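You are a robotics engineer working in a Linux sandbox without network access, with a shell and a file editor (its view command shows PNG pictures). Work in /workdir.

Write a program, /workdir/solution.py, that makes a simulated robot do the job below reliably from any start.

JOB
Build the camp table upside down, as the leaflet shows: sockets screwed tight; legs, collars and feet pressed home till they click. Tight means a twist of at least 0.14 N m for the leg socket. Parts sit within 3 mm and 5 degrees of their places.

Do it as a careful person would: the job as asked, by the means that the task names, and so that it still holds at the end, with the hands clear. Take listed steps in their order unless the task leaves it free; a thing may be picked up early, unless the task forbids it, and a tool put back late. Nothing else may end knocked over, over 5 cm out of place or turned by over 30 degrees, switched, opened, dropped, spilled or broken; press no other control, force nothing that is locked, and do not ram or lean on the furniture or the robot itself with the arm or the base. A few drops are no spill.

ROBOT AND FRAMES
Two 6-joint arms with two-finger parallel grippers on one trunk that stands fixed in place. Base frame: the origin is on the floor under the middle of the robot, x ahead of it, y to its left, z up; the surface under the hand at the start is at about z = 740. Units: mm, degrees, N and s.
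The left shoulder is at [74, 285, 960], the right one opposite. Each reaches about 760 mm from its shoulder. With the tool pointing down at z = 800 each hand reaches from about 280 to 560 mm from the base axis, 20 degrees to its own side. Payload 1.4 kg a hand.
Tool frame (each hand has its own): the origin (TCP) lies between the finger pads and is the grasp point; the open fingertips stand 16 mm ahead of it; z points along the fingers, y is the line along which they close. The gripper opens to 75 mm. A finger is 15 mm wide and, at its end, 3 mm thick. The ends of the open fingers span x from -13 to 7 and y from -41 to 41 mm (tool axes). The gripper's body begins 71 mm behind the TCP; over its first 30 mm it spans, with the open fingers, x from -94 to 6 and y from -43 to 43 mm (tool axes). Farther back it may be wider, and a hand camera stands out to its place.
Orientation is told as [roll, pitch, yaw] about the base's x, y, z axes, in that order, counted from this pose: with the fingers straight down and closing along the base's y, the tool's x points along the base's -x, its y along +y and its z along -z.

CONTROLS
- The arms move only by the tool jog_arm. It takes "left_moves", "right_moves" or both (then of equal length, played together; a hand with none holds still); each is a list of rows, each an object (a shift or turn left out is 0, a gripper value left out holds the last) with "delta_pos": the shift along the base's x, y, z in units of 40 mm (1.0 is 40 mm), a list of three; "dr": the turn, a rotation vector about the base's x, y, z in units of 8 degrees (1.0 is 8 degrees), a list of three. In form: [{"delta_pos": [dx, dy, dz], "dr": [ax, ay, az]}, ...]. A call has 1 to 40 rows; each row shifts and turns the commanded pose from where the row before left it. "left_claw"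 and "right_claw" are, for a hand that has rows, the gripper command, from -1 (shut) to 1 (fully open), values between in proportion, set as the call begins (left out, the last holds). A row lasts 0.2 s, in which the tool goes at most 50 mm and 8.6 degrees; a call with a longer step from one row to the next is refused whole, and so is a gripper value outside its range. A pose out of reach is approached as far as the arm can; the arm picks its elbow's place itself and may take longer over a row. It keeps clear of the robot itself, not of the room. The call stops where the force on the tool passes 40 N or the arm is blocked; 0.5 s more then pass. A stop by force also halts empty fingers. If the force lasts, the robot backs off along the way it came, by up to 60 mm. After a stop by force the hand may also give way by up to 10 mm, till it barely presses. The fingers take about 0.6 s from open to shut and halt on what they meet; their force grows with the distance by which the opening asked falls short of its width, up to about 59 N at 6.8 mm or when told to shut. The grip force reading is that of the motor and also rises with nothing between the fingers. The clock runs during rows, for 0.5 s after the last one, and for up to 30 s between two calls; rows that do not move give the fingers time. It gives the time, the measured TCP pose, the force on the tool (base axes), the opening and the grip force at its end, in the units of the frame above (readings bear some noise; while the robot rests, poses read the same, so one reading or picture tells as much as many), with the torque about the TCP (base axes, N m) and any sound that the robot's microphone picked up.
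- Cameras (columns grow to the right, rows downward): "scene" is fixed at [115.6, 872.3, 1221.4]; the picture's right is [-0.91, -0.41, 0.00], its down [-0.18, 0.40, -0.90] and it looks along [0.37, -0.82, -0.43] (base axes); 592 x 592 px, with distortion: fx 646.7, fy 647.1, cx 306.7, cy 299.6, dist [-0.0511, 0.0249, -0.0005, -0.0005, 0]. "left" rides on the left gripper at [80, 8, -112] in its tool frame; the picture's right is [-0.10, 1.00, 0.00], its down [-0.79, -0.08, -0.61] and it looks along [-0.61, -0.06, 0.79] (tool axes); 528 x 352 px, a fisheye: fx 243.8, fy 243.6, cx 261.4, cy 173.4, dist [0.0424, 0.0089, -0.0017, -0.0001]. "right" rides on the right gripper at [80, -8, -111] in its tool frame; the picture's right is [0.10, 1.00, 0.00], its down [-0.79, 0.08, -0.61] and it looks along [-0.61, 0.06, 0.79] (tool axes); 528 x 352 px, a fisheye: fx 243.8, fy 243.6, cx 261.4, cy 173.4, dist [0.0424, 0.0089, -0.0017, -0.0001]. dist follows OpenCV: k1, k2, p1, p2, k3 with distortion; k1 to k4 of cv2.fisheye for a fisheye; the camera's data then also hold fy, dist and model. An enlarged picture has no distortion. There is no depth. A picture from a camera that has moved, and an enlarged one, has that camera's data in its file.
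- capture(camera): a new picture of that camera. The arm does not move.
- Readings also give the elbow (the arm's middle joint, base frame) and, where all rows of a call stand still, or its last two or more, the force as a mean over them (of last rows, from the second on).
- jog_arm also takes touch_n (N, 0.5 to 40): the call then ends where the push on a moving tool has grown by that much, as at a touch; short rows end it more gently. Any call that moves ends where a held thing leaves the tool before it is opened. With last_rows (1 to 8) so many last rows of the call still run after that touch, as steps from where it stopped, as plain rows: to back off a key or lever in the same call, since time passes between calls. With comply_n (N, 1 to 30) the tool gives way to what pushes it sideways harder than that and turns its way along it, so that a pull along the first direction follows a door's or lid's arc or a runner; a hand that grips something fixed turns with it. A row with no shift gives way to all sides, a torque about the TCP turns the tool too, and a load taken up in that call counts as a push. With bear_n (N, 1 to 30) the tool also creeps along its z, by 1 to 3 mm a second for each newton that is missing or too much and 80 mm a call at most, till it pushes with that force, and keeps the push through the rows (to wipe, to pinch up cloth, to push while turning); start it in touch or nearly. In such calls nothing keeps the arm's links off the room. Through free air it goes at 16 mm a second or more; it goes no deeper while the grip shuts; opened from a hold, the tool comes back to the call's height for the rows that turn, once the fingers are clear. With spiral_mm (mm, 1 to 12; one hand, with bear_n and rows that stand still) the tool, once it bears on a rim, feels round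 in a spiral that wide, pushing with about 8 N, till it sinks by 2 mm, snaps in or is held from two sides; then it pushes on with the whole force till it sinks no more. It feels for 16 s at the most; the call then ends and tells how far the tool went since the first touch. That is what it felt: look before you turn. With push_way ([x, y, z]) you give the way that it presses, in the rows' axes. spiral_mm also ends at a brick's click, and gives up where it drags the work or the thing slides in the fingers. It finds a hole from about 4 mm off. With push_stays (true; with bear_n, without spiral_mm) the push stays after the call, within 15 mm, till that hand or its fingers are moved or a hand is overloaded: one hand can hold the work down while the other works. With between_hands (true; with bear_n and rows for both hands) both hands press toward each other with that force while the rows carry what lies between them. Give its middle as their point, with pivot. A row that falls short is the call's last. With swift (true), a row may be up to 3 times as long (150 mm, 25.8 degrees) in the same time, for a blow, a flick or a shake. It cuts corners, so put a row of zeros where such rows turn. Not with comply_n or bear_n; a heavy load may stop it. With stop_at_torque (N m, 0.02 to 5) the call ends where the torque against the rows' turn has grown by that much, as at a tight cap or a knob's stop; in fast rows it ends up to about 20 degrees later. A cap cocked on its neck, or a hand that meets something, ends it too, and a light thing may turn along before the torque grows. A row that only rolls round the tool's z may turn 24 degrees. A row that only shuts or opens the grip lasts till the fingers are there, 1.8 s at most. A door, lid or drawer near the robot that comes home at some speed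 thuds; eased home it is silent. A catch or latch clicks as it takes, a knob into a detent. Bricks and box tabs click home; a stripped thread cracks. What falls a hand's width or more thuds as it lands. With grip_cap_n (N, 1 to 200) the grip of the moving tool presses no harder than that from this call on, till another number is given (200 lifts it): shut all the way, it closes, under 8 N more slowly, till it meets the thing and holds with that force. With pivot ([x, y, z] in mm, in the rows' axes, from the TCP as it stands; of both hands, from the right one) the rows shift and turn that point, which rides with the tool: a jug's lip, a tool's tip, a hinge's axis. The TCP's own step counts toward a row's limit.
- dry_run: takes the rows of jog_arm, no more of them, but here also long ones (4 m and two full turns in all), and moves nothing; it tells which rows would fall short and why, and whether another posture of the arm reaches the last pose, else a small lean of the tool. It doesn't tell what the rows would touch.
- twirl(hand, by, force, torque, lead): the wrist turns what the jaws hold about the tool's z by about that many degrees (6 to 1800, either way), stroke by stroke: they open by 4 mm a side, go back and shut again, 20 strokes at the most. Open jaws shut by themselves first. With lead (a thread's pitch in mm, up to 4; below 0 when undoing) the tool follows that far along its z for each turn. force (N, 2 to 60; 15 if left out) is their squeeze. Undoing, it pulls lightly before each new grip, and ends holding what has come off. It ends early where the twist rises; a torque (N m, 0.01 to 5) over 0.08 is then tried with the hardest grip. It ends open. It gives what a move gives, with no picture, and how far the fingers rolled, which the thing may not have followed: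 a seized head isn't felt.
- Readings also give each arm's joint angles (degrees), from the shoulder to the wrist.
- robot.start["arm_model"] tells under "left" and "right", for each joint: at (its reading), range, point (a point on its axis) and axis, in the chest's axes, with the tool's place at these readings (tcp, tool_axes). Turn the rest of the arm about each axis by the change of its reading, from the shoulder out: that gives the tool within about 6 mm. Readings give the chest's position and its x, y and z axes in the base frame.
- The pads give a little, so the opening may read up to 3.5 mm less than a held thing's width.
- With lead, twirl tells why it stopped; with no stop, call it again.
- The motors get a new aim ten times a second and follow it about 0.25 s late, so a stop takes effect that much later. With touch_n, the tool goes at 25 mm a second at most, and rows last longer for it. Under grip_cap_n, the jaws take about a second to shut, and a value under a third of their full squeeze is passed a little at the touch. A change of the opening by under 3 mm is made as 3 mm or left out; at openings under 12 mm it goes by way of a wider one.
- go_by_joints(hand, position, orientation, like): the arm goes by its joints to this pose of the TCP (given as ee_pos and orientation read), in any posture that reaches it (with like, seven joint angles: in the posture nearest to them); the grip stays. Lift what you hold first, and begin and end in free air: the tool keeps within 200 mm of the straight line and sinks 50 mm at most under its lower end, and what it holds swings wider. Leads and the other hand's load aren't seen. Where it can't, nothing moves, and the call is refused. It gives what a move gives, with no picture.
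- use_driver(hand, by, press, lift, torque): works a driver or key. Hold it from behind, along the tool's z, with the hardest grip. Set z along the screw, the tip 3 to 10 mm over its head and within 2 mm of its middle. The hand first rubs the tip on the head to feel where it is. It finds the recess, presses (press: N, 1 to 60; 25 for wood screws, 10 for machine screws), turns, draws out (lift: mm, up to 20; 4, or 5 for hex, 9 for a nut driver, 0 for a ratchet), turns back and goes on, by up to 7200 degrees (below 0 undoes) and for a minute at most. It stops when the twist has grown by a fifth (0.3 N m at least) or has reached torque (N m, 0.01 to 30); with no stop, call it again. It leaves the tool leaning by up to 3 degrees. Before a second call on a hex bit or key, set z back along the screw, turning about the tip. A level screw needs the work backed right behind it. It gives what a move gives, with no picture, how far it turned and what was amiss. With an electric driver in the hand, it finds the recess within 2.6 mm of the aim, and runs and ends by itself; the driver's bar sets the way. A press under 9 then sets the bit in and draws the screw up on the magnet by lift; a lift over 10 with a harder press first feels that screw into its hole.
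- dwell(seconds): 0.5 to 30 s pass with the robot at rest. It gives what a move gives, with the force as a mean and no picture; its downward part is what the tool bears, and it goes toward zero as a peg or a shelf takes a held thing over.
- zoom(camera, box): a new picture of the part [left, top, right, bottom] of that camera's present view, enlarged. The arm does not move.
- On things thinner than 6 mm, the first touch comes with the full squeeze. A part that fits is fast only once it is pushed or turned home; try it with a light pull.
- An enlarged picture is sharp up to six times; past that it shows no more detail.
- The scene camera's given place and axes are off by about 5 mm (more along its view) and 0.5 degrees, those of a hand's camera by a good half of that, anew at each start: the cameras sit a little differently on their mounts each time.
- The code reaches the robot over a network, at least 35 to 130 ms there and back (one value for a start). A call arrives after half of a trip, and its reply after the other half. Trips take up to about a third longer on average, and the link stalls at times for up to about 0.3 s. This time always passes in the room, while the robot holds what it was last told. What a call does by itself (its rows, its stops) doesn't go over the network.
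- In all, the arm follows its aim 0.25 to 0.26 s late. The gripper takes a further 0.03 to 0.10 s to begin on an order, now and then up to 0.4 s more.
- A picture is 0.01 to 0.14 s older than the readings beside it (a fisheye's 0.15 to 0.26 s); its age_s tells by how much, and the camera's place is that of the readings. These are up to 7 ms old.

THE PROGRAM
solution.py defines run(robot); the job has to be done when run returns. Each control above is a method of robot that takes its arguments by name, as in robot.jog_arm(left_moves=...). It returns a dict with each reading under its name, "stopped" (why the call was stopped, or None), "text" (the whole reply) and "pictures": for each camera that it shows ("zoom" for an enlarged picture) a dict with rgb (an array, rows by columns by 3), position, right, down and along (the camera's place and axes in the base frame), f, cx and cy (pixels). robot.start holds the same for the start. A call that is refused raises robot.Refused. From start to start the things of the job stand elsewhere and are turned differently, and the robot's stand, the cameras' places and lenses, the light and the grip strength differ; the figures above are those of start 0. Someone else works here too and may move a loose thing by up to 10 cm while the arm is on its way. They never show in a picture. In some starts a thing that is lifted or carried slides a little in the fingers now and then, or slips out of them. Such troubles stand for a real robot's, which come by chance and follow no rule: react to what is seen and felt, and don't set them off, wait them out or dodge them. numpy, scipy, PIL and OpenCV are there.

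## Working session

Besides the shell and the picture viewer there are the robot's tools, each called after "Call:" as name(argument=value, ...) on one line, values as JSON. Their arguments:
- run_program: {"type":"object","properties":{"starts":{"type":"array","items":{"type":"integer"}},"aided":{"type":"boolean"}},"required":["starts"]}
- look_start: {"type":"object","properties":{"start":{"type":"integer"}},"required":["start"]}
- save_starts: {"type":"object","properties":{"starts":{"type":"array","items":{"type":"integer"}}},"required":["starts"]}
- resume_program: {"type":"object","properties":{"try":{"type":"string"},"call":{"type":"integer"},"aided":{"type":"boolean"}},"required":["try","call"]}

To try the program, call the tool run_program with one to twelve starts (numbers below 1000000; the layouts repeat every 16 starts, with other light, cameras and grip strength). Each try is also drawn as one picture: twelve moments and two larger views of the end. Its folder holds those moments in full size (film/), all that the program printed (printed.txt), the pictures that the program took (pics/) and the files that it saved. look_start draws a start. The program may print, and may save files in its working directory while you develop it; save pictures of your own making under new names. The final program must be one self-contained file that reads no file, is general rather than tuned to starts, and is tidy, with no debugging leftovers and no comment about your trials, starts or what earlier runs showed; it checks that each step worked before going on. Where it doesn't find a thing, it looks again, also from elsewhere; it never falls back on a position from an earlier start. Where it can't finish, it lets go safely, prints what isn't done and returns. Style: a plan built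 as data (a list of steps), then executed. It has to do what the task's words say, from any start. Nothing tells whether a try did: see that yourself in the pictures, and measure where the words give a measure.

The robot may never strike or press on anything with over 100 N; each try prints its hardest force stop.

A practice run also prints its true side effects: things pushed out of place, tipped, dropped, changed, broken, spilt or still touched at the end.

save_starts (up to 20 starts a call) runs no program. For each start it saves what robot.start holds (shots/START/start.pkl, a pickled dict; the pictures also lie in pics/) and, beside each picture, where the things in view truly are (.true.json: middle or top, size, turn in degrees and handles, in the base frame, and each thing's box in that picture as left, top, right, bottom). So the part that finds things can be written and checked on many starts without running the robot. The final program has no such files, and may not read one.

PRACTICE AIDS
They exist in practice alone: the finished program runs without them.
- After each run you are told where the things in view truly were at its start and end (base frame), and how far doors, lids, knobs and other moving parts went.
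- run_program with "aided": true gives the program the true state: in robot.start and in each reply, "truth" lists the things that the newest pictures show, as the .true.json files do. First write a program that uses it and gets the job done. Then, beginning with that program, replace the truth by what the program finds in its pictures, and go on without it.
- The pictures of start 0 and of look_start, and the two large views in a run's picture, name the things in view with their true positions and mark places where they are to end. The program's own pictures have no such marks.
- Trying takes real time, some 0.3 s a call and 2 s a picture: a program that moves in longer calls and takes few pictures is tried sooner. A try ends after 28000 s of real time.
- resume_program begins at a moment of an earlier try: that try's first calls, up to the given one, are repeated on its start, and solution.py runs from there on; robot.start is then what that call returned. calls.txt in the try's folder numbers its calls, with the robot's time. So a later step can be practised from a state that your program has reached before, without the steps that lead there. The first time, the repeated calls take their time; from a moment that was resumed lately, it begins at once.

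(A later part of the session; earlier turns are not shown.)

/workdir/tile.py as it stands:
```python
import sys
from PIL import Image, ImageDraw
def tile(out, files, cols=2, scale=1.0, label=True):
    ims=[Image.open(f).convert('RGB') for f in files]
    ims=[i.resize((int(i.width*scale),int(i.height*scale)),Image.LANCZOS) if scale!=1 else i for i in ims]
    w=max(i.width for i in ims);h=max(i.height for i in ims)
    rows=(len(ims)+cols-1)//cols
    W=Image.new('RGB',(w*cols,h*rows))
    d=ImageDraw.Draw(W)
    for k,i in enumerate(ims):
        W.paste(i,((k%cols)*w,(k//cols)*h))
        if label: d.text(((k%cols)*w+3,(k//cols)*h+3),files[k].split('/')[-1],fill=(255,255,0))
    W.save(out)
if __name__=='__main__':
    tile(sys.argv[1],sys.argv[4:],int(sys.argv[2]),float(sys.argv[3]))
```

View /workdir/pics/t.png

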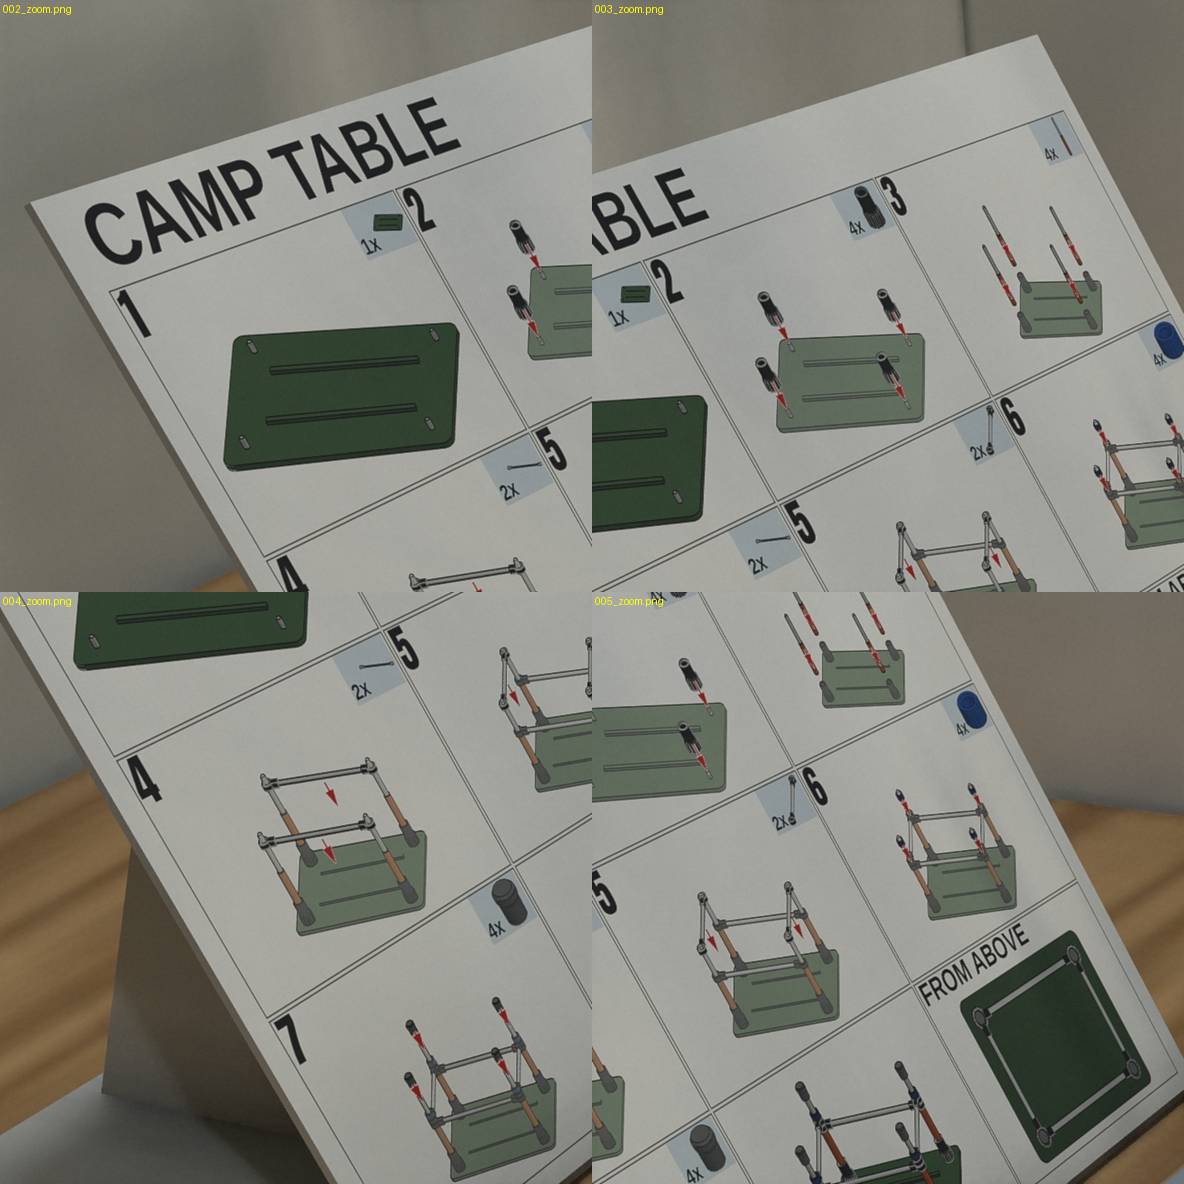

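View /workdir/pics/t2.png

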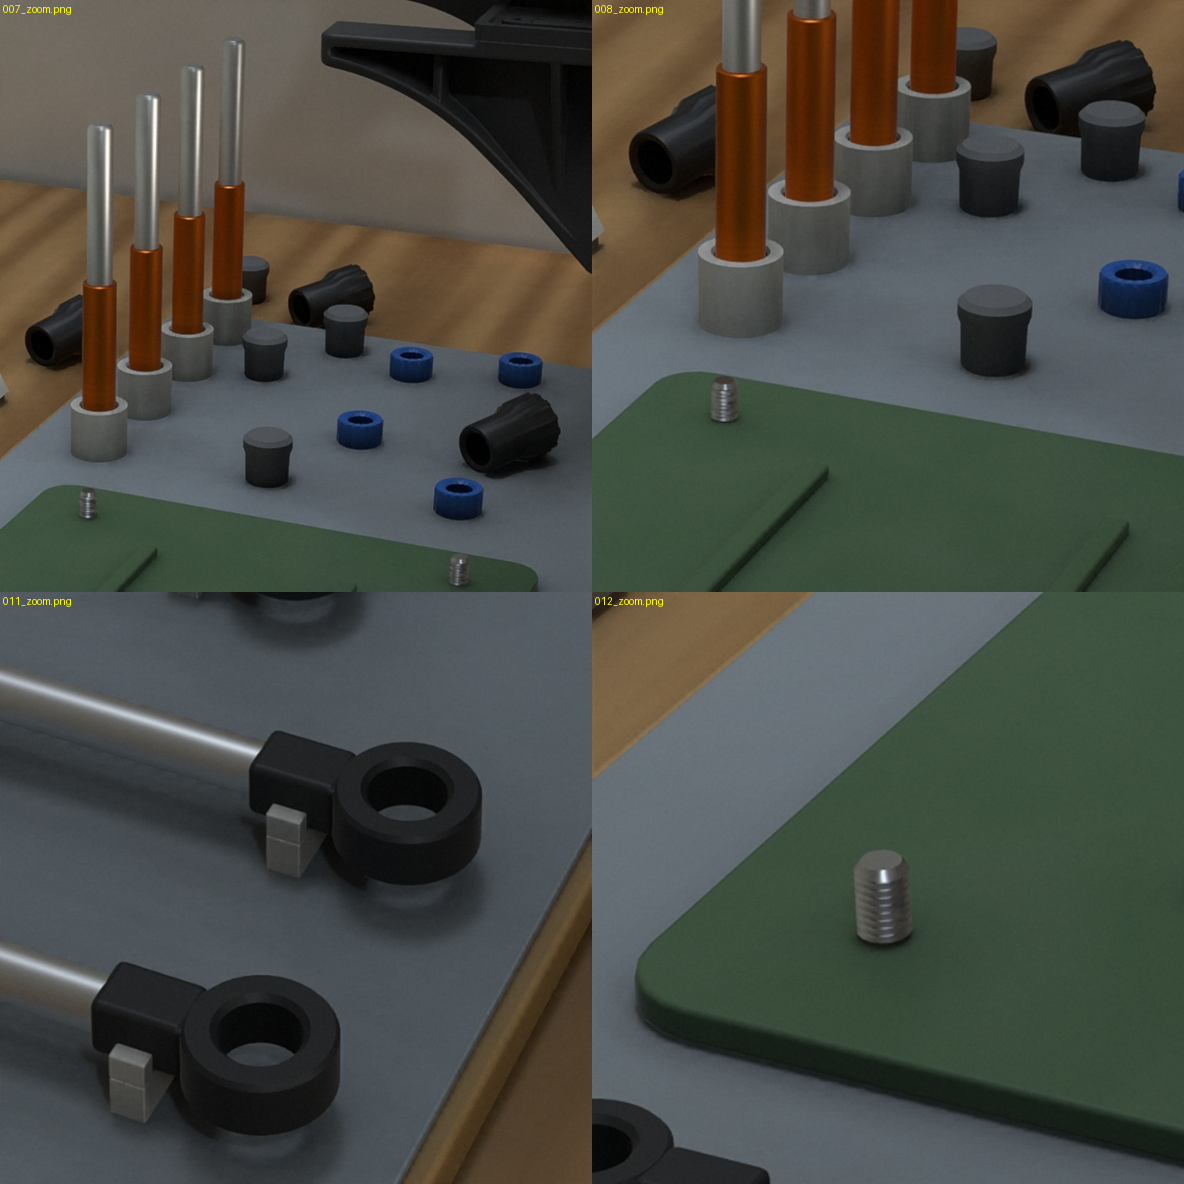

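```bash
cd /workdir; cat > solution.py <<'E'
import os, sys, time, pickle
import numpy as np
def run(robot):
    print(os.getcwd(), os.listdir('.'), os.path.exists('/workdir/tile.py'), sys.version, os.cpu_count())
    def show(r,tag):
        print(tag, r['clock'], r['right_ee_pos'], r['right_orientation'], r['right_force'], r['right_joint angles'], r['stopped'], list(r['pictures']), round(time.time()-t0,1))
    t0=time.time()
    z={'delta_pos':[0,0,0]}
    r=robot.jog_arm(right_moves=[z]); show(r,'zero'); print(r['text']); print(r.keys())
    r=robot.jog_arm(right_moves=[z]*3); show(r,'zero')
    for d in ([1,0,0],[1,0,0],[-1,0,0],[0,1,0],[0,-1,0],[0,0,-1],[0,0,-1],[0,0,1],[0,0,0]):
        r=robot.jog_arm(right_moves=[{'delta_pos':d}]); show(r,d)
    for k in range(6):
        r=robot.jog_arm(right_moves=[{'delta_pos':[0.025,0,0]}]); show(r,'+1mm x')
    for k in range(6):
        r=robot.jog_arm(right_moves=[{'delta_pos':[0,0.025,0]}]); show(r,'+1mm y')
    for k in range(6):
        r=robot.jog_arm(right_moves=[{'delta_pos':[0,0,0.025]}]); show(r,'+1mm z')
    r=robot.dwell(seconds=2); show(r,'dwell')
    r=robot.dwell(seconds=20); show(r,'dwell')
    r=robot.dry_run(right_moves=[{'delta_pos':[8,0,-3]}]); print(r['text'])
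    r=robot.capture(camera='right'); print(r['text'], time.time()-t0)
    r=robot.jog_arm(right_moves=[{'delta_pos':[0.1,0,0]}]*40); show(r,'long')
E
```

```text
(no output)
```

Call:
run_program(starts=[0])

```text
start 0: the program ran to its end; ended at 54 s after 34 calls; force stops 0; side effects: none; picture: runs/004_start0/film.png
truly, at the start (base frame, mm): long brace middle [435.0, 435.0, 763.0], turned 0.0 degrees; short brace middle [435.0, 319.0, 763.0], turned 0.0 degrees; long brace middle [435.0, 377.0, 763.0], turned 0.0 degrees; short brace middle [435.0, 261.0, 763.0], turned 0.0 degrees; leg socket middle [369.0, -227.0, 765.0], turned 128.0 degrees; table leg middle [550.0, -162.0, 831.0], turned -90.0 degrees; lock collar middle [374.0, -164.0, 757.0], turned 56.0 degrees; rubber foot middle [465.0, -162.0, 762.0], turned -90.0 degrees; leg socket middle [516.0, -404.0, 754.0], turned 124.0 degrees; table leg middle [550.0, -219.0, 831.0], turned -90.0 degrees; lock collar middle [440.0, -224.0, 757.0], turned 167.0 degrees; rubber foot middle [570.0, -423.0, 751.0], turned -133.0 degrees; leg socket middle [628.0, -298.0, 754.0], turned -20.0 degrees; table leg middle [550.0, -276.0, 831.0], turned -90.0 degrees; lock collar middle [443.0, -318.0, 757.0], turned 43.0 degrees; rubber foot middle [512.0, -288.0, 762.0], turned -141.0 degrees
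truly, at the end (base frame, mm): long brace middle [435.0, 435.0, 763.0], turned 0.0 degrees; short brace middle [435.0, 319.0, 763.0], turned 0.0 degrees; long brace middle [435.0, 377.0, 763.0], turned 0.0 degrees; short brace middle [435.0, 261.0, 763.0], turned 0.0 degrees; leg socket middle [369.0, -227.0, 765.0], turned 128.0 degrees; table leg middle [550.0, -162.0, 831.0], turned -90.0 degrees; lock collar middle [374.0, -164.0, 757.0], turned 56.0 degrees; rubber foot middle [465.0, -162.0, 762.0], turned -90.0 degrees; leg socket middle [516.0, -404.0, 754.0], turned 124.0 degrees; table leg middle [550.0, -219.0, 831.0], turned -90.0 degrees; lock collar middle [440.0, -224.0, 757.0], turned 167.0 degrees; rubber foot middle [570.0, -423.0, 751.0], turned -133.0 degrees; leg socket middle [628.0, -298.0, 754.0], turned -20.0 degrees; table leg middle [550.0, -276.0, 831.0], turned -90.0 degrees; lock collar middle [443.0, -318.0, 757.0], turned 43.0 degrees; rubber foot middle [512.0, -288.0, 762.0], turned -141.0 degrees
.9, 76.9, 89.5, 8.7] None [] 7.5
+1mm x 12.4 [303.6, -255.3, 988.7] [0.6, -0.6, 0.0] [-1.1, 1.2, -0.1] [8.6, 3.5, 0.0, 98.9, 77.0, 89.5, 8.6] None [] 8.0
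+1mm x 13.2 [304.6, -254.7, 988.2] [0.6, -0.4, 0.1] [-2.7, 0.0, -1.5] [8.7, 3.9, 0.0, 98.7, 76.9, 89.5, 8.6] None [] 8.6
+1mm x 14.0 [305.8, -255.6, 988.1] [0.5, -0.4, 0.0] [-1.5, 0.0, 0.5] [8.4, 4.2, 0.0, 98.4, 77.0, 89.5, 8.5] None [] 9.2
+1mm y 14.8 [305.9, -254.7, 988.7] [0.6, -0.4, 0.1] [-0.5, 0.5, -0.4] [8.6, 4.1, 0.0, 98.3, 77.0, 89.5, 8.5] None [] 9.8
+1mm y 15.7 [306.3, -253.9, 989.0] [0.6, -0.6, 0.1] [4.0, -0.1, 1.0] [8.8, 4.1, 0.0, 98.2, 77.1, 89.5, 8.7] None [] 10.4
+1mm y 16.5 [306.1, -253.3, 989.1] [0.6, -0.5, 0.1] [-0.6, 0.2, 0.2] [8.9, 4.2, 0.0, 98.1, 77.1, 89.5, 8.8] None [] 10.9
+1mm y 17.3 [306.1, -253.4, 989.2] [0.6, -0.5, 0.1] [-0.4, -0.7, 0.8] [8.9, 4.2, 0.0, 98.1, 77.1, 89.5, 8.8] None [] 11.7
+1mm y 18.1 [305.8, -252.1, 989.0] [0.6, -0.5, 0.1] [-1.1, -0.8, -0.5] [9.1, 4.2, 0.0, 98.1, 77.1, 89.5, 9.0] None [] 12.2
+1mm y 18.9 [305.6, -251.0, 988.9] [0.6, -0.5, 0.1] [-0.7, -0.7, -0.3] [9.3, 4.2, 0.0, 98.1, 77.1, 89.5, 9.3] None [] 12.6
+1mm z 19.7 [305.6, -250.9, 988.9] [0.6, -0.5, 0.1] [-0.4, -1.1, -0.7] [9.3, 4.2, 0.0, 98.1, 77.1, 89.5, 9.3] None [] 13.0
+1mm z 20.5 [306.1, -250.8, 989.6] [0.6, -0.6, 0.1] [-0.1, -0.5, -0.2] [9.3, 4.2, 0.0, 97.9, 77.2, 89.5, 9.3] None [] 13.5
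+1mm z 21.3 [306.9, -250.7, 990.8] [0.6, -0.6, 0.1] [-0.9, 0.0, -1.1] [9.4, 4.3, 0.0, 97.5, 77.4, 89.5, 9.3] None [] 14.0
+1mm z 22.1 [306.4, -250.0, 992.2] [0.6, -0.5, 0.1] [-1.3, 0.0, -2.0] [9.5, 4.4, 0.0, 97.2, 77.8, 89.5, 9.4] None [] 14.4
+1mm z 22.9 [305.8, -250.5, 992.8] [0.6, -0.4, 0.1] [0.7, -0.3, -0.6] [9.4, 4.3, 0.0, 97.1, 78.0, 89.5, 9.4] None [] 15.2
+1mm z 23.7 [307.2, -250.2, 993.3] [0.6, -0.6, 0.0] [-0.3, -0.9, -0.5] [9.4, 4.4, 0.0, 96.9, 78.0, 89.5, 9.4] None [] 15.8
dwell 26.3 [306.8, -250.2, 993.7] [0.6, -0.5, 0.0] [-1.1, -1.0, 0.1] [9.4, 4.4, 0.0, 96.8, 78.2, 89.5, 9.4] None [] 17.2
dwell 46.9 [307.1, -250.1, 994.0] [0.6, -0.6, 0.1] [-0.2, -0.2, -1.4] [9.5, 4.4, 0.0, 96.7, 78.2, 89.5, 9.4] None [] 27.0
right hand would fall short: row 1 (row 1: joint 4 at its end (1 is at the shoulder); short by 130.0 mm and 0.0 degrees; no clear posture reaches the last pose from here; it does with the tool turned by [0.0, -30.0, 0.0] degrees about the base axes)
taken 28.620898246765137
long 54.1 [427.8, -248.4, 993.4] [0.6, -0.8, -0.1] [-0.9, 0.1, 0.7] [6.9, 33.3, 0.0, 58.2, 87.6, 89.5, 7.1] None [] 32.1
```

```bash
cd /workdir; head -c 3500 runs/004_start0/printed.txt
```

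```text
/workdir/runs/004_start0 ['.link', 'solution.py', 'printed.txt', 'pics'] True 3.13.15 (main, Aug  5 2026, 12:25:43) [GCC 15.3.0] 2
zero 0.8 [300.7, -254.9, 1030.1] [0.5, 0.1, 0.0] [-0.6, 0.2, 0.5] [8.7, 4.4, 0.0, 88.6, 87.0, 89.5, 8.8] None [] 0.5
clock: 0.8
left_ee_pos: [273.1, 23.4, 966.0]
left_orientation: [-0.1, -0.5, -0.2]
left_force: [0.3, -0.6, -1.0]
left_mean force: [0.17, 0.06, 0.22]
left_moment: [-0.01, 0.0, 0.02]
left_grip_width: 74.9
left_finger_force: 0.1
left_joint angles: [47.2, 23.2, 0.0, 79.7, 76.7, 90.2, 47.0]
left_elbow: [144.0, 209.0, 1203.1]
right_ee_pos: [300.7, -254.9, 1030.1]
right_orientation: [0.5, 0.1, 0.0]
right_force: [-0.6, 0.2, 0.5]
right_mean force: [0.12, 0.13, -0.21]
right_moment: [0.02, 0.05, -0.01]
right_grip_width: 74.9
right_finger_force: 0.0
right_joint angles: [8.7, 4.4, 0.0, 88.6, 87.0, 89.5, 8.8]
right_elbow: [100.0, -294.0, 1222.9]
right joints allow a turn about the tool's z of: [110.0, -130.0]
chest position: [0.1, 0.0, 960.0]
chest axes: [[1.0, 0.0, 0.0], [0.0, 1.0, 0.0], [0.0, 0.0, 1.0]]
dict_keys(['stopped', 'text', 'clock', 'left_ee_pos', 'left_orientation', 'left_force', 'left_mean force', 'left_moment', 'left_grip_width', 'left_finger_force', 'left_joint angles', 'left_elbow', 'right_ee_pos', 'right_orientation', 'right_force', 'right_mean force', 'right_moment', 'right_grip_width', 'right_finger_force', 'right_joint angles', 'right_elbow', "right joints allow a turn about the tool's z of", 'chest position', 'chest axes', 'pictures'])
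zero 2.0 [300.7, -254.9, 1030.1] [0.5, 0.1, 0.0] [-0.5, 0.2, 0.3] [8.7, 4.4, 0.0, 88.6, 87.0, 89.5, 8.8] None [] 1.0
[1, 0, 0] 2.8 [337.9, -252.8, 1028.6] [0.6, -0.3, -0.1] [1.7, 0.7, 0.6] [8.1, 12.4, 0.0, 79.6, 87.6, 89.4, 8.1] None [] 1.6
[1, 0, 0] 3.6 [337.9, -253.0, 1028.6] [0.5, -0.3, -0.1] [0.0, -0.2, -0.3] [8.1, 12.4, 0.0, 79.6, 87.6, 89.5, 8.1] None [] 2.0
[-1, 0, 0] 4.4 [300.4, -254.4, 1029.6] [0.5, -0.4, 0.0] [2.6, 0.1, 1.5] [8.9, 4.0, 0.0, 89.1, 86.5, 89.5, 8.8] None [] 2.4
[0, 1, 0] 5.2 [299.2, -215.2, 1027.6] [0.6, -0.1, 0.1] [-2.2, -1.2, -2.3] [16.4, 5.7, 0.0, 87.7, 86.3, 89.5, 16.3] None [] 2.9
[0, -1, 0] 6.0 [302.7, -253.6, 1028.0] [0.6, -0.3, -0.1] [2.0, 1.3, 1.5] [8.8, 4.5, 0.0, 88.9, 86.2, 89.5, 9.0] None [] 3.8
[0, 0, -1] 6.8 [303.0, -253.9, 987.9] [0.5, 0.0, -0.2] [1.3, 1.1, 2.0] [8.8, 3.9, 0.0, 98.7, 77.3, 89.5, 9.0] None [] 4.3
[0, 0, -1] 7.6 [300.2, -253.7, 950.5] [0.5, -0.2, -0.1] [2.4, 0.7, 1.5] [9.0, 3.6, 0.0, 107.5, 68.5, 89.5, 9.0] None [] 4.8
[0, 0, 1] 8.4 [297.9, -254.5, 987.9] [0.5, -0.1, 0.0] [-2.4, -0.8, -1.7] [8.9, 2.7, 0.0, 100.0, 77.1, 89.5, 8.9] None [] 5.3
[0, 0, 0] 9.2 [298.3, -255.0, 987.8] [0.5, -0.2, -0.1] [-0.5, 0.3, -0.8] [8.8, 2.7, 0.0, 100.0, 77.0, 89.5, 8.9] None [] 5.7
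+1mm x 10.0 [300.5, -254.7, 989.5] [0.6, -0.7, -0.1] [-1.2, -0.8, -0.7] [8.7, 2.8, 0.0, 99.4, 77.0, 89.5, 8.8] None [] 6.2
+1mm x 10.8 [302.2, -254.3, 989.3] [0.6, -0.7, 0.1] [1.7, 0.2, 0.9] [8.8, 3.1, 0.0, 99.1, 77.0, 89.5, 8.8] None [] 6.7
+1mm x 11.6 [303.5, -254.5, 988.9] [0.6, -0.6, 0.0] [2.4, 0.1, 0.5] [8.7, 3.5, 0.0, 98.9, 76.9, 89.5, 8.7] None [] 7.5
+1mm x 12.4 [303.6, -255.3, 988.7] [0.6, -0.6, 0.0] [-1.1, 1.2, -0.1] [8.6, 3.5, 0.0, 98.9, 77.0, 89.5, 8.6] None [] 8.0
+1mm x 13.2 [304.6, -254.7, 988.2] [0.6, -0.4, 0.1] [-2.7, 0.0, -1.5] [8.7, 3.9, 0.0, 98.7, 76.9, 89.5, 8.6] None [] 8.6
+1mm x 14.0 [305.8, -255.6, 988.1] [0.5, -0.4, 0.0] [-1.5, 0.0, 0.5] [8.4, 4.2, 0.0, 98.4, 77.0, 89.5, 8.5] None [] 9.2
+1mm y 14.8 [305.9, -254.7, 98
```

```bash
mkdir -p /workdir/dev; cd /workdir/dev; cat > kin.py <<'E'
import numpy as np, math, cv2
from scipy.spatial.transform import Rotation as Rot
R0=np.diag([-1.,1.,-1.])
UP=np.array([0.,0.,1.])
def unit(v): v=np.asarray(v,float); return v/np.linalg.norm(v)
def rotv(v): return cv2.Rodrigues(np.asarray(v,float).reshape(3,1))[0]
def logr(R): return Rot.from_matrix(R).as_rotvec()
def pose(R,p):
    T=np.eye(4);T[:3,:3]=R;T[:3,3]=p;return T
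def inv(T): return pose(T[:3,:3].T,-T[:3,:3].T@T[:3,3])
def read_pose(r,h): return pose(Rot.from_euler('xyz',r[h+'_orientation'],degrees=True).as_matrix()@R0,r[h+'_ee_pos'])
def read_q(r,h): q=r[h+'_joint angles']; return np.array(q[:2]+q[3:],float)
def tool(head,tilt,p):
    return pose(rotv([0,0,math.radians(head)])@rotv([0,-math.radians(tilt),0])@R0,p)
def poe(m,q,chest):
    at=np.array(m['at']);q=np.r_[q[:2],0,q[2:]]
    T=np.eye(4)
    for i in range(7):
        if i==2: continue
        R=rotv(unit(m['axis'][i])*math.radians(q[i]-at[i]));p=np.array(m['point'][i])
        T=T@pose(R,p-R@p)
    return pose(np.eye(3),chest)@T@pose(np.array(m['tool_axes']).T,m['tcp'])
E
python3 - <<'E'
import pickle,sys
sys.path.insert(0,'/workdir/dev')
from kin import *
np.set_printoptions(precision=3,suppress=True,linewidth=150)
for s in range(0,16,3):
    d=pickle.load(open(f'/workdir/shots/{s}/start.pkl','rb'))
    for h in ('left','right'):
        m=d['arm_model'][h];P=np.array(m['point']);A=np.array(m['axis']);TA=np.array(m['tool_axes'])
        T=read_pose(d,h)
        # j5/j6 intersection
        a,b=A[5],A[6]; t=np.linalg.lstsq(np.c_[a,-b],P[6]-P[5],rcond=None)[0]; W=P[5]+a*t[0]
        c=d['pictures'][h]; C=pose(np.c_[c['right'],c['down'],c['along']],c['position']); X=inv(T)@C
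        print(s,h,P[0],'l1',np.linalg.norm((P[1]-P[0])[:2]).round(2),np.linalg.norm(P[3]-P[1]).round(2),np.linalg.norm(P[4]-P[3]).round(2),np.linalg.norm(W-P[4]).round(2),'tcp in tool',TA@(np.array(m['tcp'])-W),'cam',X[:3,3],X[:3,2],c['f'],c['cx'],c['cy'],c['dist'])
E
```

```text
0 left [ 60.  300.  -40.9] l1 20.03 263.97 252.23 73.98 tcp in tool [ 43.967  -0.072 166.287] cam [  78.845    6.325 -112.404] [-0.608 -0.059  0.792] 243.8 261.4 173.4 [ 0.042  0.009 -0.002 -0.   ]
0 right [  60.  -300.   -40.9] l1 20.04 263.98 252.24 73.99 tcp in tool [ 43.994   0.018 166.288] cam [  81.095   -8.222 -111.519] [-0.608  0.061  0.791] 243.8 261.4 173.4 [ 0.042  0.009 -0.002 -0.   ]
3 left [ 60.  300.  -40.9] l1 20.05 263.94 252.21 74.0 tcp in tool [ 44.047  -0.086 166.317] cam [  81.737    7.56  -112.331] [-0.61 -0.06  0.79] 243.8 261.4 173.4 [ 0.042  0.009 -0.002 -0.   ]
3 right [  60.  -300.   -40.9] l1 20.01 264.0 252.19 73.98 tcp in tool [ 44.049   0.008 166.342] cam [  80.005   -6.815 -111.777] [-0.61  0.06  0.79] 243.8 261.4 173.4 [ 0.042  0.009 -0.002 -0.   ]
6 left [ 60.  300.  -40.9] l1 20.01 264.03 252.25 73.94 tcp in tool [ 43.941  -0.008 166.4  ] cam [  80.433    9.555 -112.548] [-0.608 -0.061  0.792] 243.8 261.4 173.4 [ 0.042  0.009 -0.002 -0.   ]
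6 right [  60.  -300.   -40.9] l1 19.97 263.98 252.28 73.93 tcp in tool [ 43.979  -0.029 166.381] cam [  79.205   -7.62  -111.694] [-0.609  0.059  0.791] 243.8 261.4 173.4 [ 0.042  0.009 -0.002 -0.   ]
9 left [ 60.  300.  -40.9] l1 20.01 264.02 252.24 74.06 tcp in tool [ 44.058  -0.006 166.272] cam [  81.723    7.708 -112.345] [-0.609 -0.06   0.791] 243.8 261.4 173.4 [ 0.042  0.009 -0.002 -0.   ]
9 right [  60.  -300.   -40.9] l1 19.99 263.98 252.24 74.03 tcp in tool [ 43.958   0.053 166.3  ] cam [  79.71    -7.135 -111.647] [-0.609  0.06   0.791] 243.8 261.4 173.4 [ 0.042  0.009 -0.002 -0.   ]
12 left [ 60.  300.  -40.9] l1 19.99 264.01 252.19 74.04 tcp in tool [ 44.044  -0.023 166.304] cam [  79.245    9.167 -112.369] [-0.61  -0.059  0.79 ] 243.8 261.4 173.4 [ 0.042  0.009 -0.002 -0.   ]
12 right [  60.  -300.   -40.9] l1 20.03 264.05 252.27 73.98 tcp in tool [ 43.977  -0.017 166.336] cam [  79.386   -8.229 -111.872] [-0.609  0.059  0.791] 243.8 261.4 173.4 [ 0.042  0.009 -0.002 -0.   ]
15 left [ 60.  300.  -40.9] l1 20.01 263.99 252.25 73.98 tcp in tool [ 43.981  -0.024 166.304] cam [  80.127    9.356 -112.224] [-0.609 -0.06   0.791] 243.8 261.4 173.4 [ 0.042  0.009 -0.002 -0.   ]
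15 right [  60.  -300.   -40.9] l1 20.04 263.98 252.23 73.98 tcp in tool [ 44.032   0.043 166.393] cam [  79.297   -7.862 -111.335] [-0.609  0.06   0.791] 243.8 261.4 173.4 [ 0.042  0.009 -0.002 -0.   ]
```

```bash
cd /workdir/dev; cat >> kin.py <<'E'

BASE={'left':np.array([60.,300.,960.]),'right':np.array([60.,-300.,960.])}
SG={'left':-1.,'right':1.}
LO=np.array([-148,-88,2,-88,2,-118.]);HI=np.array([173,118,175,88,178,118.])
FORE=math.hypot(245,60);BEND=math.atan2(60,245)
def fk(h,q,links=False):
    s=SG[h];a=np.radians(q);psi=s*a[0]
    e=np.array([math.cos(psi),math.sin(psi),0]);n=np.array([-e[1],e[0],0])
    f=lambda t: math.sin(t)*e+math.cos(t)*UP
    S=BASE[h]+20*e;E=S+264*f(a[1]);W4=E+FORE*f(a[1]+a[2]-BEND)
    t=a[1]+a[2]+a[3];d=f(t);W5=W4+74*d
    x0=f(t+math.pi/2)
    b=s*(math.pi/2-a[4])
    z=math.cos(b)*d+math.sin(b)*n;y0=np.cross(z,x0)
    c=s*a[5]
    x=math.cos(c)*x0+math.sin(c)*y0
    T=pose(np.c_[x,np.cross(z,x),z],W5+166.3*z+44*x)
    return (T,S,E,W4,W5) if links else T
def ik(h,T):
    s=SG[h];x,z=T[:3,0],T[:3,2]
    W5=T[:3,3]-166.3*z-44*x-BASE[h]
    psi=math.atan2(W5[1],W5[0])
    e=np.array([math.cos(psi),math.sin(psi),0]);n=np.array([-e[1],e[0],0])
    b=math.asin(np.clip(z@n,-1,1));t=math.atan2(z@e,z[2])%(2*math.pi)
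    r=W5@e-20-74*math.sin(t);hh=W5[2]-74*math.cos(t)
    D=math.hypot(r,hh)
    if D>264+FORE-.01 or D<30: return None
    g=math.acos((D*D-264**2-FORE**2)/(2*264*FORE))
    q2=math.atan2(r,hh)-math.atan2(FORE*math.sin(g),264+FORE*math.cos(g));q3=g+BEND
    x0=math.cos(t)*e-math.sin(t)*UP;y0=np.cross(z,x0)
    return np.degrees([s*psi,q2,q3,t-q2-q3,math.pi/2-s*b,s*math.atan2(x@y0,x@x0)])
def margin(q):
    if q is None: return -99
    lo=LO.copy();lo[2]=14
    return float(min((q-lo).min(),(HI-q).min()))
E
python3 - <<'E'
import pickle,sys
sys.path.insert(0,'/workdir/dev')
from kin import *
np.set_printoptions(precision=2,suppress=True,linewidth=150)
rng=np.random.default_rng(0)
d=pickle.load(open(f'/workdir/shots/0/start.pkl','rb'))
for h in ('left','right'):
    for k in range(4):
        q=read_q(d,h)+rng.normal(0,15,6)*(k>0)
        T=poe(d['arm_model'][h],q,d['chest position']);F=fk(h,q)
        print(h,T[:3,3]-F[:3,3],np.degrees(logr(T[:3,:3]@F[:3,:3].T)),ik(h,F)-q)
# min tilt for reach
for z in (790,830,880,935):
  print('z',z)
  for D in range(300,700,40):
    ok=[t for t in range(-45,75,5) if margin(ik('right',tool(0,t,[60+D,-300,z])))>=5]
    print('  ',D,ok[:1],ok[-1:])
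E
```

```text
left [ 0.1  -0.01 -0.03] [ 0.01  0.   -0.01] [ 0.  0. -0.  0.  0.  0.]
left [ 0.08  0.01 -0.05] [ 0.01 -0.   -0.01] [ 0. -0.  0.  0.  0.  0.]
left [ 0.1  -0.02 -0.05] [ 0.01  0.01 -0.  ] [ 0. -0.  0. -0.  0.  0.]
left [ 0.11 -0.01 -0.03] [ 0.01  0.   -0.01] [ 0.  0.  0. -0. -0.  0.]
right [0.13 0.01 0.04] [-0.01  0.01 -0.01] [-0. -0.  0. -0.  0. -0.]
right [0.14 0.   0.03] [-0.    0.01 -0.01] [-0. -0.  0. -0.  0. -0.]
right [ 0.17 -0.   -0.01] [-0.01  0.01 -0.01] [-0. -0.  0. -0.  0. -0.]
right [0.17 0.03 0.03] [-0.01  0.   -0.01] [ 0. -0.  0. -0.  0.  0.]
z 790
   300 [-35] [55]
   340 [-25] [60]
   380 [-20] [65]
   420 [-10] [70]
   460 [-5] [70]
   500 [5] [70]
   540 [15] [70]
   580 [25] [70]
   620 [35] [70]
   660 [45] [70]
z 830
   300 [-30] [55]
   340 [-20] [70]
   380 [-15] [70]
   420 [-10] [70]
   460 [0] [70]
   500 [5] [70]
   540 [15] [70]
   580 [25] [70]
   620 [35] [70]
   660 [45] [70]
z 880
   300 [-20] [60]
   340 [-15] [70]
   380 [-10] [70]
   420 [-5] [70]
   460 [5] [70]
   500 [10] [70]
   540 [20] [70]
   580 [30] [70]
   620 [40] [70]
   660 [45] [70]
z 935
   300 [-10] [70]
   340 [-5] [70]
   380 [0] [70]
   420 [5] [70]
   460 [10] [70]
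   500 [15] [70]
   540 [25] [70]
   580 [35] [70]
   620 [40] [70]
   660 [50] [70]
```

```bash
cd /workdir/dev; cat > mv.py <<'E'
from kin import *
import pickle
class Bot:
    def __init__(s,robot):
        s.robot=robot;s.r=robot.start;s.log=[];s.n=0
    def call(s,name,**k):
        r=getattr(s.robot,name)(**k);s.n+=1
        if 'left_ee_pos' in r: s.r=r
        return r
    def T(s,h): return read_pose(s.r,h)
    def q(s,h): return read_q(s.r,h)
    def rows(s,h,Ts):
        a=s.T(h);out=[]
        for b in Ts:
            out.append({'delta_pos':((b[:3,3]-a[:3,3])/40).tolist(),'dr':(np.degrees(logr(b[:3,:3]@a[:3,:3].T))/8).tolist()});a=b
        return out
    def jog(s,h,rows,claw=None,**k):
        if claw is not None:k[h+'_claw']=float(claw)
        for i in range(0,len(rows),40):
            r=s.call('jog_arm',**{h+'_moves':rows[i:i+40]},**k)
            if r['stopped']: print('   stopped:',r['stopped']);break
        return r
    def line(s,h,B,step=30,turn=7,**k):
        A=s.T(h);w=logr(B[:3,:3]@A[:3,:3].T);d=B[:3,3]-A[:3,3]
        n=max(1,math.ceil(np.linalg.norm(d)/step),math.ceil(np.degrees(np.linalg.norm(w))/turn))
        return s.jog(h,s.rows(h,[pose(rotv(w*i/n)@A[:3,:3],A[:3,3]+d*i/n) for i in range(1,n+1)]),**k)
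    def goto(s,h,B,**k):
        qa=s.q(h);qb=ik(h,B);assert margin(qb)>0,(qb,B)
        n=1
        while True:
            Ts=[fk(h,qa+(qb-qa)*i/n) for i in range(1,n+1)];rows=s.rows(h,Ts)
            if all(np.linalg.norm(r['delta_pos'])<1.0 and np.linalg.norm(r['dr'])<1.0 for r in rows):break
            n+=1
        return s.jog(h,rows,**k)
    def grip(s,h,w,n=3,**k):
        return s.jog(h,[{'delta_pos':[0,0,0]}]*n,claw=w/37.5-1,**k)
    def snap(s,cam,box=None,tag=''):
        p=(s.call('capture',camera=cam)['pictures'][cam] if box is None else s.call('zoom',camera=cam,box=[int(b) for b in box])['pictures']['zoom'])
        s.log.append(dict(cam=cam,pic=p,box=box,tag=tag,r={k:v for k,v in s.r.items() if k not in('pictures','text')}))
        return p
    def save(s): pickle.dump(s.log,open('log.pkl','wb'))
    def show(s,h,tag=''):
        r=s.r;print(tag,r['clock'],r[h+'_ee_pos'],r[h+'_orientation'],'F',r[h+'_force'],'M',r[h+'_moment'],'w',r[h+'_grip_width'],r[h+'_finger_force'],r['stopped'],r.get('sound',''))
E
cat > /workdir/solution.py <<'E'
import sys
sys.path.insert(0,'/workdir/dev')
from mv import *
def run(robot):
    b=Bot(robot);rng=np.random.default_rng(1)
    for h,o in (('left','right'),('right','left')):
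        s=-SG[h]
        b.goto(h,tool(0,20,[b.T(h)[0,3],b.T(h)[1,3],1000])) if h=='left' else None
        b.goto(o,tool(s*-40,20,[250,-s*480,1000]))
        n=0
        while n<30:
            p=[rng.uniform(300,520),s*rng.uniform(-60,330),rng.uniform(830,980)]
            if h=='right' and p[0]>430 and p[1]<-60: p[2]=max(p[2],970)
            T=tool(-s*rng.uniform(-20,80),rng.uniform(-10,45),p)
            if margin(ik(h,T))<5: continue
            if h=='right':
                A=b.T(h);U=tool(0,15,[330,-150,980]);b.goto(h,U)
            b.goto(h,T);b.call('dwell',seconds=.5);n+=1
            print(h,n,np.round(b.T(h)[:3,3]-T[:3,3],1),b.r[h+'_force'])
            b.snap(h)
        b.goto(h,tool(0,15,[330,s*250,980]))
    b.save()
E
```

```text
(no output)
```

Call:
run_program(starts=[0,15])

```text
start 0: the program ran to its end; ended at 256 s after 215 calls; force stops 0; side effects: none; picture: runs/005_start0/film.png
truly, at the start (base frame, mm): long brace middle [435.0, 435.0, 763.0], turned 0.0 degrees; short brace middle [435.0, 319.0, 763.0], turned 0.0 degrees; long brace middle [435.0, 377.0, 763.0], turned 0.0 degrees; short brace middle [435.0, 261.0, 763.0], turned 0.0 degrees; leg socket middle [369.0, -227.0, 765.0], turned 128.0 degrees; table leg middle [550.0, -162.0, 831.0], turned -90.0 degrees; lock collar middle [374.0, -164.0, 757.0], turned 56.0 degrees; rubber foot middle [465.0, -162.0, 762.0], turned -90.0 degrees; leg socket middle [516.0, -404.0, 754.0], turned 124.0 degrees; table leg middle [550.0, -219.0, 831.0], turned -90.0 degrees; lock collar middle [440.0, -224.0, 757.0], turned 167.0 degrees; rubber foot middle [570.0, -423.0, 751.0], turned -133.0 degrees; leg socket middle [628.0, -298.0, 754.0], turned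 -20.0 degrees; table leg middle [550.0, -276.0, 831.0], turned -90.0 degrees; lock collar middle [443.0, -318.0, 757.0], turned 43.0 degrees; rubber foot middle [512.0, -288.0, 762.0], turned -141.0 degrees
truly, at the end (base frame, mm): long brace middle [435.0, 435.0, 763.0], turned 0.0 degrees; short brace middle [435.0, 319.0, 763.0], turned 0.0 degrees; long brace middle [435.0, 377.0, 763.0], turned 0.0 degrees; short brace middle [435.0, 261.0, 763.0], turned 0.0 degrees; leg socket middle [369.0, -227.0, 765.0], turned 128.0 degrees; table leg middle [550.0, -162.0, 831.0], turned -90.0 degrees; lock collar middle [374.0, -164.0, 757.0], turned 56.0 degrees; rubber foot middle [465.0, -162.0, 762.0], turned -90.0 degrees; leg socket middle [516.0, -404.0, 754.0], turned 124.0 degrees; table leg middle [550.0, -219.0, 831.0], turned -90.0 degrees; lock collar middle [440.0, -224.0, 757.0], turned 167.0 degrees; rubber foot middle [570.0, -423.0, 751.0], turned -133.0 degrees; leg socket middle [628.0, -298.0, 754.0], turned -20.0 degrees; table leg middle [550.0, -276.0, 831.0], turned -90.0 degrees; lock collar middle [443.0, -318.0, 757.0], turned 43.0 degrees; rubber foot middle [512.0, -288.0, 762.0], turned -141.0 degrees
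 [ 0.3  0.7 -3.4] [-0.6, 0.1, -0.1]
left 3 [-0.7 -0.1  1.7] [-0.5, -0.3, 1.0]
left 4 [ 2.6 -1.1  0.4] [-0.7, 0.0, -0.7]
left 5 [-2.6  2.  -4.8] [1.3, -0.2, 0.0]
left 6 [ 0.5 -0.4  0.5] [1.4, -1.0, -0.1]
left 7 [-1.2  3.   4. ] [-0.2, 1.3, -0.2]
left 8 [ 1.7 -4.9 -1.6] [1.0, 0.0, -0.7]
left 9 [-1.8 -0.   1.8] [-0.6, 0.4, 0.1]
left 10 [ 0.7  2.4 -1. ] [-0.5, 0.3, -0.9]
left 11 [ 1.9  0.4 -0.8] [0.5, -0.6, 0.7]
left 12 [-2.9 -2.4  0.6] [0.0, 0.3, 1.0]
left 13 [ 2.2 -0.  -3.5] [1.2, 0.2, 0.5]
left 14 [-2.   1.7 -1.8] [0.0, 0.0, -1.2]
left 15 [ 0.1 -1.2  3.6] [0.3, 0.6, 0.1]
left 16 [-1.1  1.1  3.2] [-0.9, 0.9, -0.7]
left 17 [ 3.3  1.2 -1.9] [1.2, 0.1, 0.2]
left 18 [0.4 4.  2. ] [-0.5, 0.6, 0.5]
left 19 [-0.7 -3.6 -4.1] [0.3, -0.4, -0.8]
left 20 [ 0.  -2.9  5.2] [-0.1, -0.3, -0.6]
left 21 [ 3.8  2.8 -0.4] [-0.6, 0.3, 0.6]
left 22 [-1.7 -4.  -5. ] [0.2, -1.1, 0.1]
left 23 [-2.   3.2  2.8] [-0.7, 0.5, -0.4]
left 24 [-1.6 -1.7  1. ] [-0.3, 1.7, 0.9]
left 25 [ 0.5  2.4 -2.6] [0.2, 0.2, 0.0]
left 26 [-1.6 -3.5  2.5] [-1.2, -0.1, -0.5]
left 27 [ 3.5  1.4 -2.9] [0.6, -0.5, -1.2]
left 28 [0.5 2.  3.4] [-1.4, 1.2, -0.7]
left 29 [-0.8  0.4 -5. ] [0.9, -1.1, 0.6]
left 30 [-1.  -0.6  0.4] [1.3, -0.9, -0.8]
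right 1 [ 0.7 -0.1  2. ] [-0.1, 0.1, 0.8]
right 2 [3.7 0.5 3.4] [-1.6, 0.2, 0.1]
right 3 [ 0.3 -1.7  3.5] [-0.4, 0.4, -1.3]
right 4 [-0.2  0.3  1.6] [-0.2, 0.4, 0.0]
right 5 [-0.9 -0.1  2.5] [-1.2, -0.1, -0.4]
right 6 [-0.5  0.6  1. ] [-0.8, 0.0, 0.2]
right 7 [-2.4 -2.1  3.1] [-0.7, -0.6, 0.0]
right 8 [ 0.7 -0.1 -2. ] [-0.2, 0.3, -0.4]
right 9 [ 2.3 -2.3 -0.1] [0.0, 0.5, 0.1]
right 10 [-0.7 -2.4  2.7] [0.4, -0.5, 0.8]
right 11 [-1.9 -2.   4.2] [-0.6, -1.2, -0.1]
right 12 [-0.8  2.1  3. ] [0.2, -0.3, -0.4]
right 13 [ 2.3 -1.5  0.9] [-1.0, -1.6, -0.4]
right 14 [ 3.5 -3.1  0.9] [-0.3, 0.1, 0.1]
right 15 [ 5.9 -1.7  3. ] [0.5, -0.4, 0.1]
right 16 [-0.7 -1.2  0.9] [-1.8, -0.6, -0.1]
right 17 [-0.1 -5.1  1.9] [-1.5, 0.0, 0.7]
right 18 [-0.2 -2.   2.9] [-0.6, -0.1, 0.8]
right 19 [2.5 1.1 1.9] [-0.3, 1.0, -0.1]
right 20 [-2.9  0.5  1.9] [-0.9, 0.3, -0.3]
right 21 [-2.4 -1.2 -0.3] [-0.8, -0.5, -0.4]
right 22 [-0.9  0.4  2.9] [0.9, -0.1, 0.8]
right 23 [ 0.5 -0.7  1. ] [-0.5, -0.4, 0.3]
right 24 [0.8 0.  1.6] [-0.1, -0.6, -1.4]
right 25 [ 2.1 -0.7  4.6] [-0.5, -0.3, 0.6]
right 26 [-2.8 -2.1  3.9] [-0.3, 0.0, 0.4]
right 27 [0.2 0.4 3.2] [-0.4, -0.6, -0.3]
right 28 [-0.7 -3.6  3.7] [-0.7, 0.1, 0.6]
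right 29 [ 1.7 -3.9  2.2] [0.1, 0.0, 0.1]
right 30 [ 1.2 -2.6  2.7] [-0.1, 0.0, -0.6]

start 15: the program ran to its end; ended at 270 s after 215 calls; force stops 0; side effects: none; picture: runs/005_start15/film.png
truly, at the start (base frame, mm): long brace middle [435.0, 435.0, 763.0], turned 0.0 degrees; short brace middle [435.0, 319.0, 763.0], turned 0.0 degrees; long brace middle [435.0, 377.0, 763.0], turned 0.0 degrees; short brace middle [435.0, 261.0, 763.0], turned 0.0 degrees; leg socket middle [512.0, -441.0, 754.0], turned -89.0 degrees; table leg middle [550.0, -162.0, 831.0], turned -90.0 degrees; lock collar middle [390.0, -162.0, 757.0], turned -90.0 degrees; rubber foot middle [483.0, -154.0, 762.0], turned -60.0 degrees; leg socket middle [302.0, -171.0, 765.0], turned 109.0 degrees; table leg middle [550.0, -219.0, 831.0], turned -90.0 degrees; lock collar middle [278.0, -401.0, 746.0], turned 144.0 degrees; rubber foot middle [379.0, -341.0, 762.0], turned 78.0 degrees; leg socket middle [294.0, -239.0, 765.0], turned -29.0 degrees; table leg middle [550.0, -276.0, 831.0], turned -90.0 degrees; lock collar middle [484.0, -288.0, 757.0], turned 38.0 degrees; rubber foot middle [434.0, -266.0, 762.0], turned -131.0 degrees
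truly, at the end (base frame, mm): long brace middle [435.0, 435.0, 763.0], turned 0.0 degrees; short brace middle [435.0, 319.0, 763.0], turned 0.0 degrees; long brace middle [435.0, 377.0, 763.0], turned 0.0 degrees; short brace middle [435.0, 261.0, 763.0], turned 0.0 degrees; leg socket middle [512.0, -441.0, 754.0], turned -89.0 degrees; table leg middle [550.0, -162.0, 831.0], turned -90.0 degrees; lock collar middle [390.0, -162.0, 757.0], turned -90.0 degrees; rubber foot middle [483.0, -154.0, 762.0], turned -60.0 degrees; leg socket middle [302.0, -171.0, 765.0], turned 109.0 degrees; table leg middle [550.0, -219.0, 831.0], turned -90.0 degrees; lock collar middle [278.0, -401.0, 746.0], turned 144.0 degrees; rubber foot middle [379.0, -341.0, 762.0], turned 78.0 degrees; leg socket middle [294.0, -239.0, 765.0], turned -29.0 degrees; table leg middle [550.0, -276.0, 831.0], turned -90.0 degrees; lock collar middle [484.0, -288.0, 757.0], turned 38.0 degrees; rubber foot middle [434.0, -266.0, 762.0], turned -131.0 degrees
.6, 0.5, 0.4]
left 2 [-0.2 -0.1 -0.8] [-1.6, 1.1, 0.1]
left 3 [-1.5  1.   1.2] [-1.3, 0.1, 0.0]
left 4 [ 0.6 -1.6 -0.5] [-0.5, 0.7, 0.4]
left 5 [ 1.7 -0.1 -4.2] [1.1, -0.3, -0.5]
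left 6 [-1.4  0.6  0.4] [1.5, 0.4, -0.5]
left 7 [1.6 0.6 4. ] [-1.3, 1.2, -0.5]
left 8 [-1.1 -2.3 -2. ] [-0.5, -0.4, 0.0]
left 9 [ 1.1  0.3 -1.6] [-0.4, 0.2, -0.6]
left 10 [-0.6  1.3  3.6] [-0.7, 0.7, 0.2]
left 11 [ 2.5  1.1 -2.5] [0.9, -0.6, 0.8]
left 12 [-6.3 -0.6  0.8] [-0.2, 0.9, -0.9]
left 13 [ 4.6 -0.5 -0.5] [0.7, -1.6, -0.2]
left 14 [-0.3 -1.  -1.7] [0.4, 0.6, -0.2]
left 15 [0.6 0.2 3.5] [0.1, -0.4, 0.6]
left 16 [-1.5  0.6  0.5] [-0.5, 0.5, 0.2]
left 17 [ 0.5 -0.2 -2. ] [0.2, -0.4, 0.2]
left 18 [1.5 0.5 1.6] [0.9, 0.9, -0.1]
left 19 [-1.7 -1.2 -4.4] [1.3, -0.5, -0.1]
left 20 [0.4 0.6 5.3] [0.1, 0.7, -0.5]
left 21 [-0.8  1.3  0.8] [-1.2, 0.4, 1.1]
left 22 [ 1.4 -2.3 -3.4] [0.1, -1.1, -1.0]
left 23 [0.1 2.9 1.3] [-1.4, -0.3, 0.1]
left 24 [-0.3 -1.1  1. ] [-0.4, 0.8, -0.1]
left 25 [-0.5 -0.2 -1.9] [0.5, 0.3, 0.2]
left 26 [ 0.5 -0.   2.5] [-1.1, -0.1, -0.9]
left 27 [-0.1 -0.8 -2.3] [0.9, -0.2, 0.5]
left 28 [-1.3  1.7  0.2] [-0.9, 0.1, 0.8]
left 29 [ 1.6 -1.6 -0.6] [0.3, -0.2, 0.0]
left 30 [-0.8  0.9 -0.9] [1.4, -1.1, 0.3]
right 1 [ 0.5 -0.6  1. ] [-0.7, 0.5, 0.1]
right 2 [ 0.1 -3.   1.7] [0.0, -0.5, -0.4]
right 3 [-1.2 -0.6  2.1] [0.0, 0.1, 0.1]
right 4 [0.1 1.8 2.9] [0.9, 0.0, 0.1]
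right 5 [ 2.2 -0.2  0.8] [-1.0, -0.6, -0.1]
right 6 [-2.3 -1.   1.9] [-0.5, -0.6, 0.5]
right 7 [3.  0.8 2.2] [-0.6, 0.0, 0.2]
right 8 [ 2.5  0.2 -1.5] [1.0, -0.7, -0.4]
right 9 [ 0.  -0.3  3.2] [-0.5, -0.5, -0.4]
right 10 [ 2.5 -2.9  3.5] [-0.4, 0.5, 1.8]
right 11 [1.3 0.2 4. ] [0.1, 1.1, 0.3]
right 12 [-1.8  0.2  1. ] [0.5, 0.5, 0.2]
right 13 [ 3.1 -0.2  0.9] [-1.1, -1.4, -0.8]
right 14 [ 2.8 -1.8  3.4] [0.2, -0.1, 0.1]
right 15 [ 3.8 -1.2  3.8] [-1.3, 0.3, 0.7]
right 16 [-0.5  2.3  4.4] [-0.7, 0.4, -0.5]
right 17 [ 0.7 -2.5  2.1] [-0.5, -1.4, 0.7]
right 18 [-0.8  0.2  2.4] [0.0, 1.1, 0.2]
right 19 [1.3 1.2 4.3] [-1.2, 0.5, -0.5]
right 20 [-3.5  0.2  1.6] [-1.2, -0.3, -0.9]
right 21 [ 0.6 -1.1  4.9] [-2.3, -1.9, -1.8]
right 22 [-0.7 -1.2  2.3] [-0.3, 0.2, -0.2]
right 23 [1.2 2.2 2.9] [-0.2, 0.4, -0.3]
right 24 [-2.2  2.2  0.2] [-2.1, 0.1, -1.4]
right 25 [-0.4  1.1  4.2] [0.4, 0.4, 0.8]
right 26 [ 2.3 -1.8  6. ] [0.2, -0.8, 0.8]
right 27 [-0.8 -0.8  3.2] [-0.3, -0.5, 0.1]
right 28 [ 0.4 -3.   0.9] [0.8, -0.3, -0.1]
right 29 [-2.  -4.8  1.1] [-0.6, -0.5, -0.1]
right 30 [0.  0.8 3.7] [-0.4, 1.6, 1.0]
```

```bash
cd /workdir; for s in 0 15; do stat -c '%y %n' runs/005_start$s/solution.py runs/005_start$s/log.pkl runs/005_start$s/film.png; done; df -h /workdir | tail -1; du -sh runs; python3 tile.py pics/t.png 3 0.8 $(ls runs/005_start0/pics/*left.png | sed -n 2,13p)
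```

```text
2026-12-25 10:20:55.867383944 +0000 runs/005_start0/solution.py
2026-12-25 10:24:14.845765191 +0000 runs/005_start0/log.pkl
1970-01-01 00:00:00.000000000 +0000 runs/005_start0/film.png
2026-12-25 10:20:53.581420016 +0000 runs/005_start15/solution.py
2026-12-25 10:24:17.293765191 +0000 runs/005_start15/log.pkl
1970-01-01 00:00:00.000000000 +0000 runs/005_start15/film.png
/dev/vda        252G  1.5G   80G   2% /
118M	runs
```

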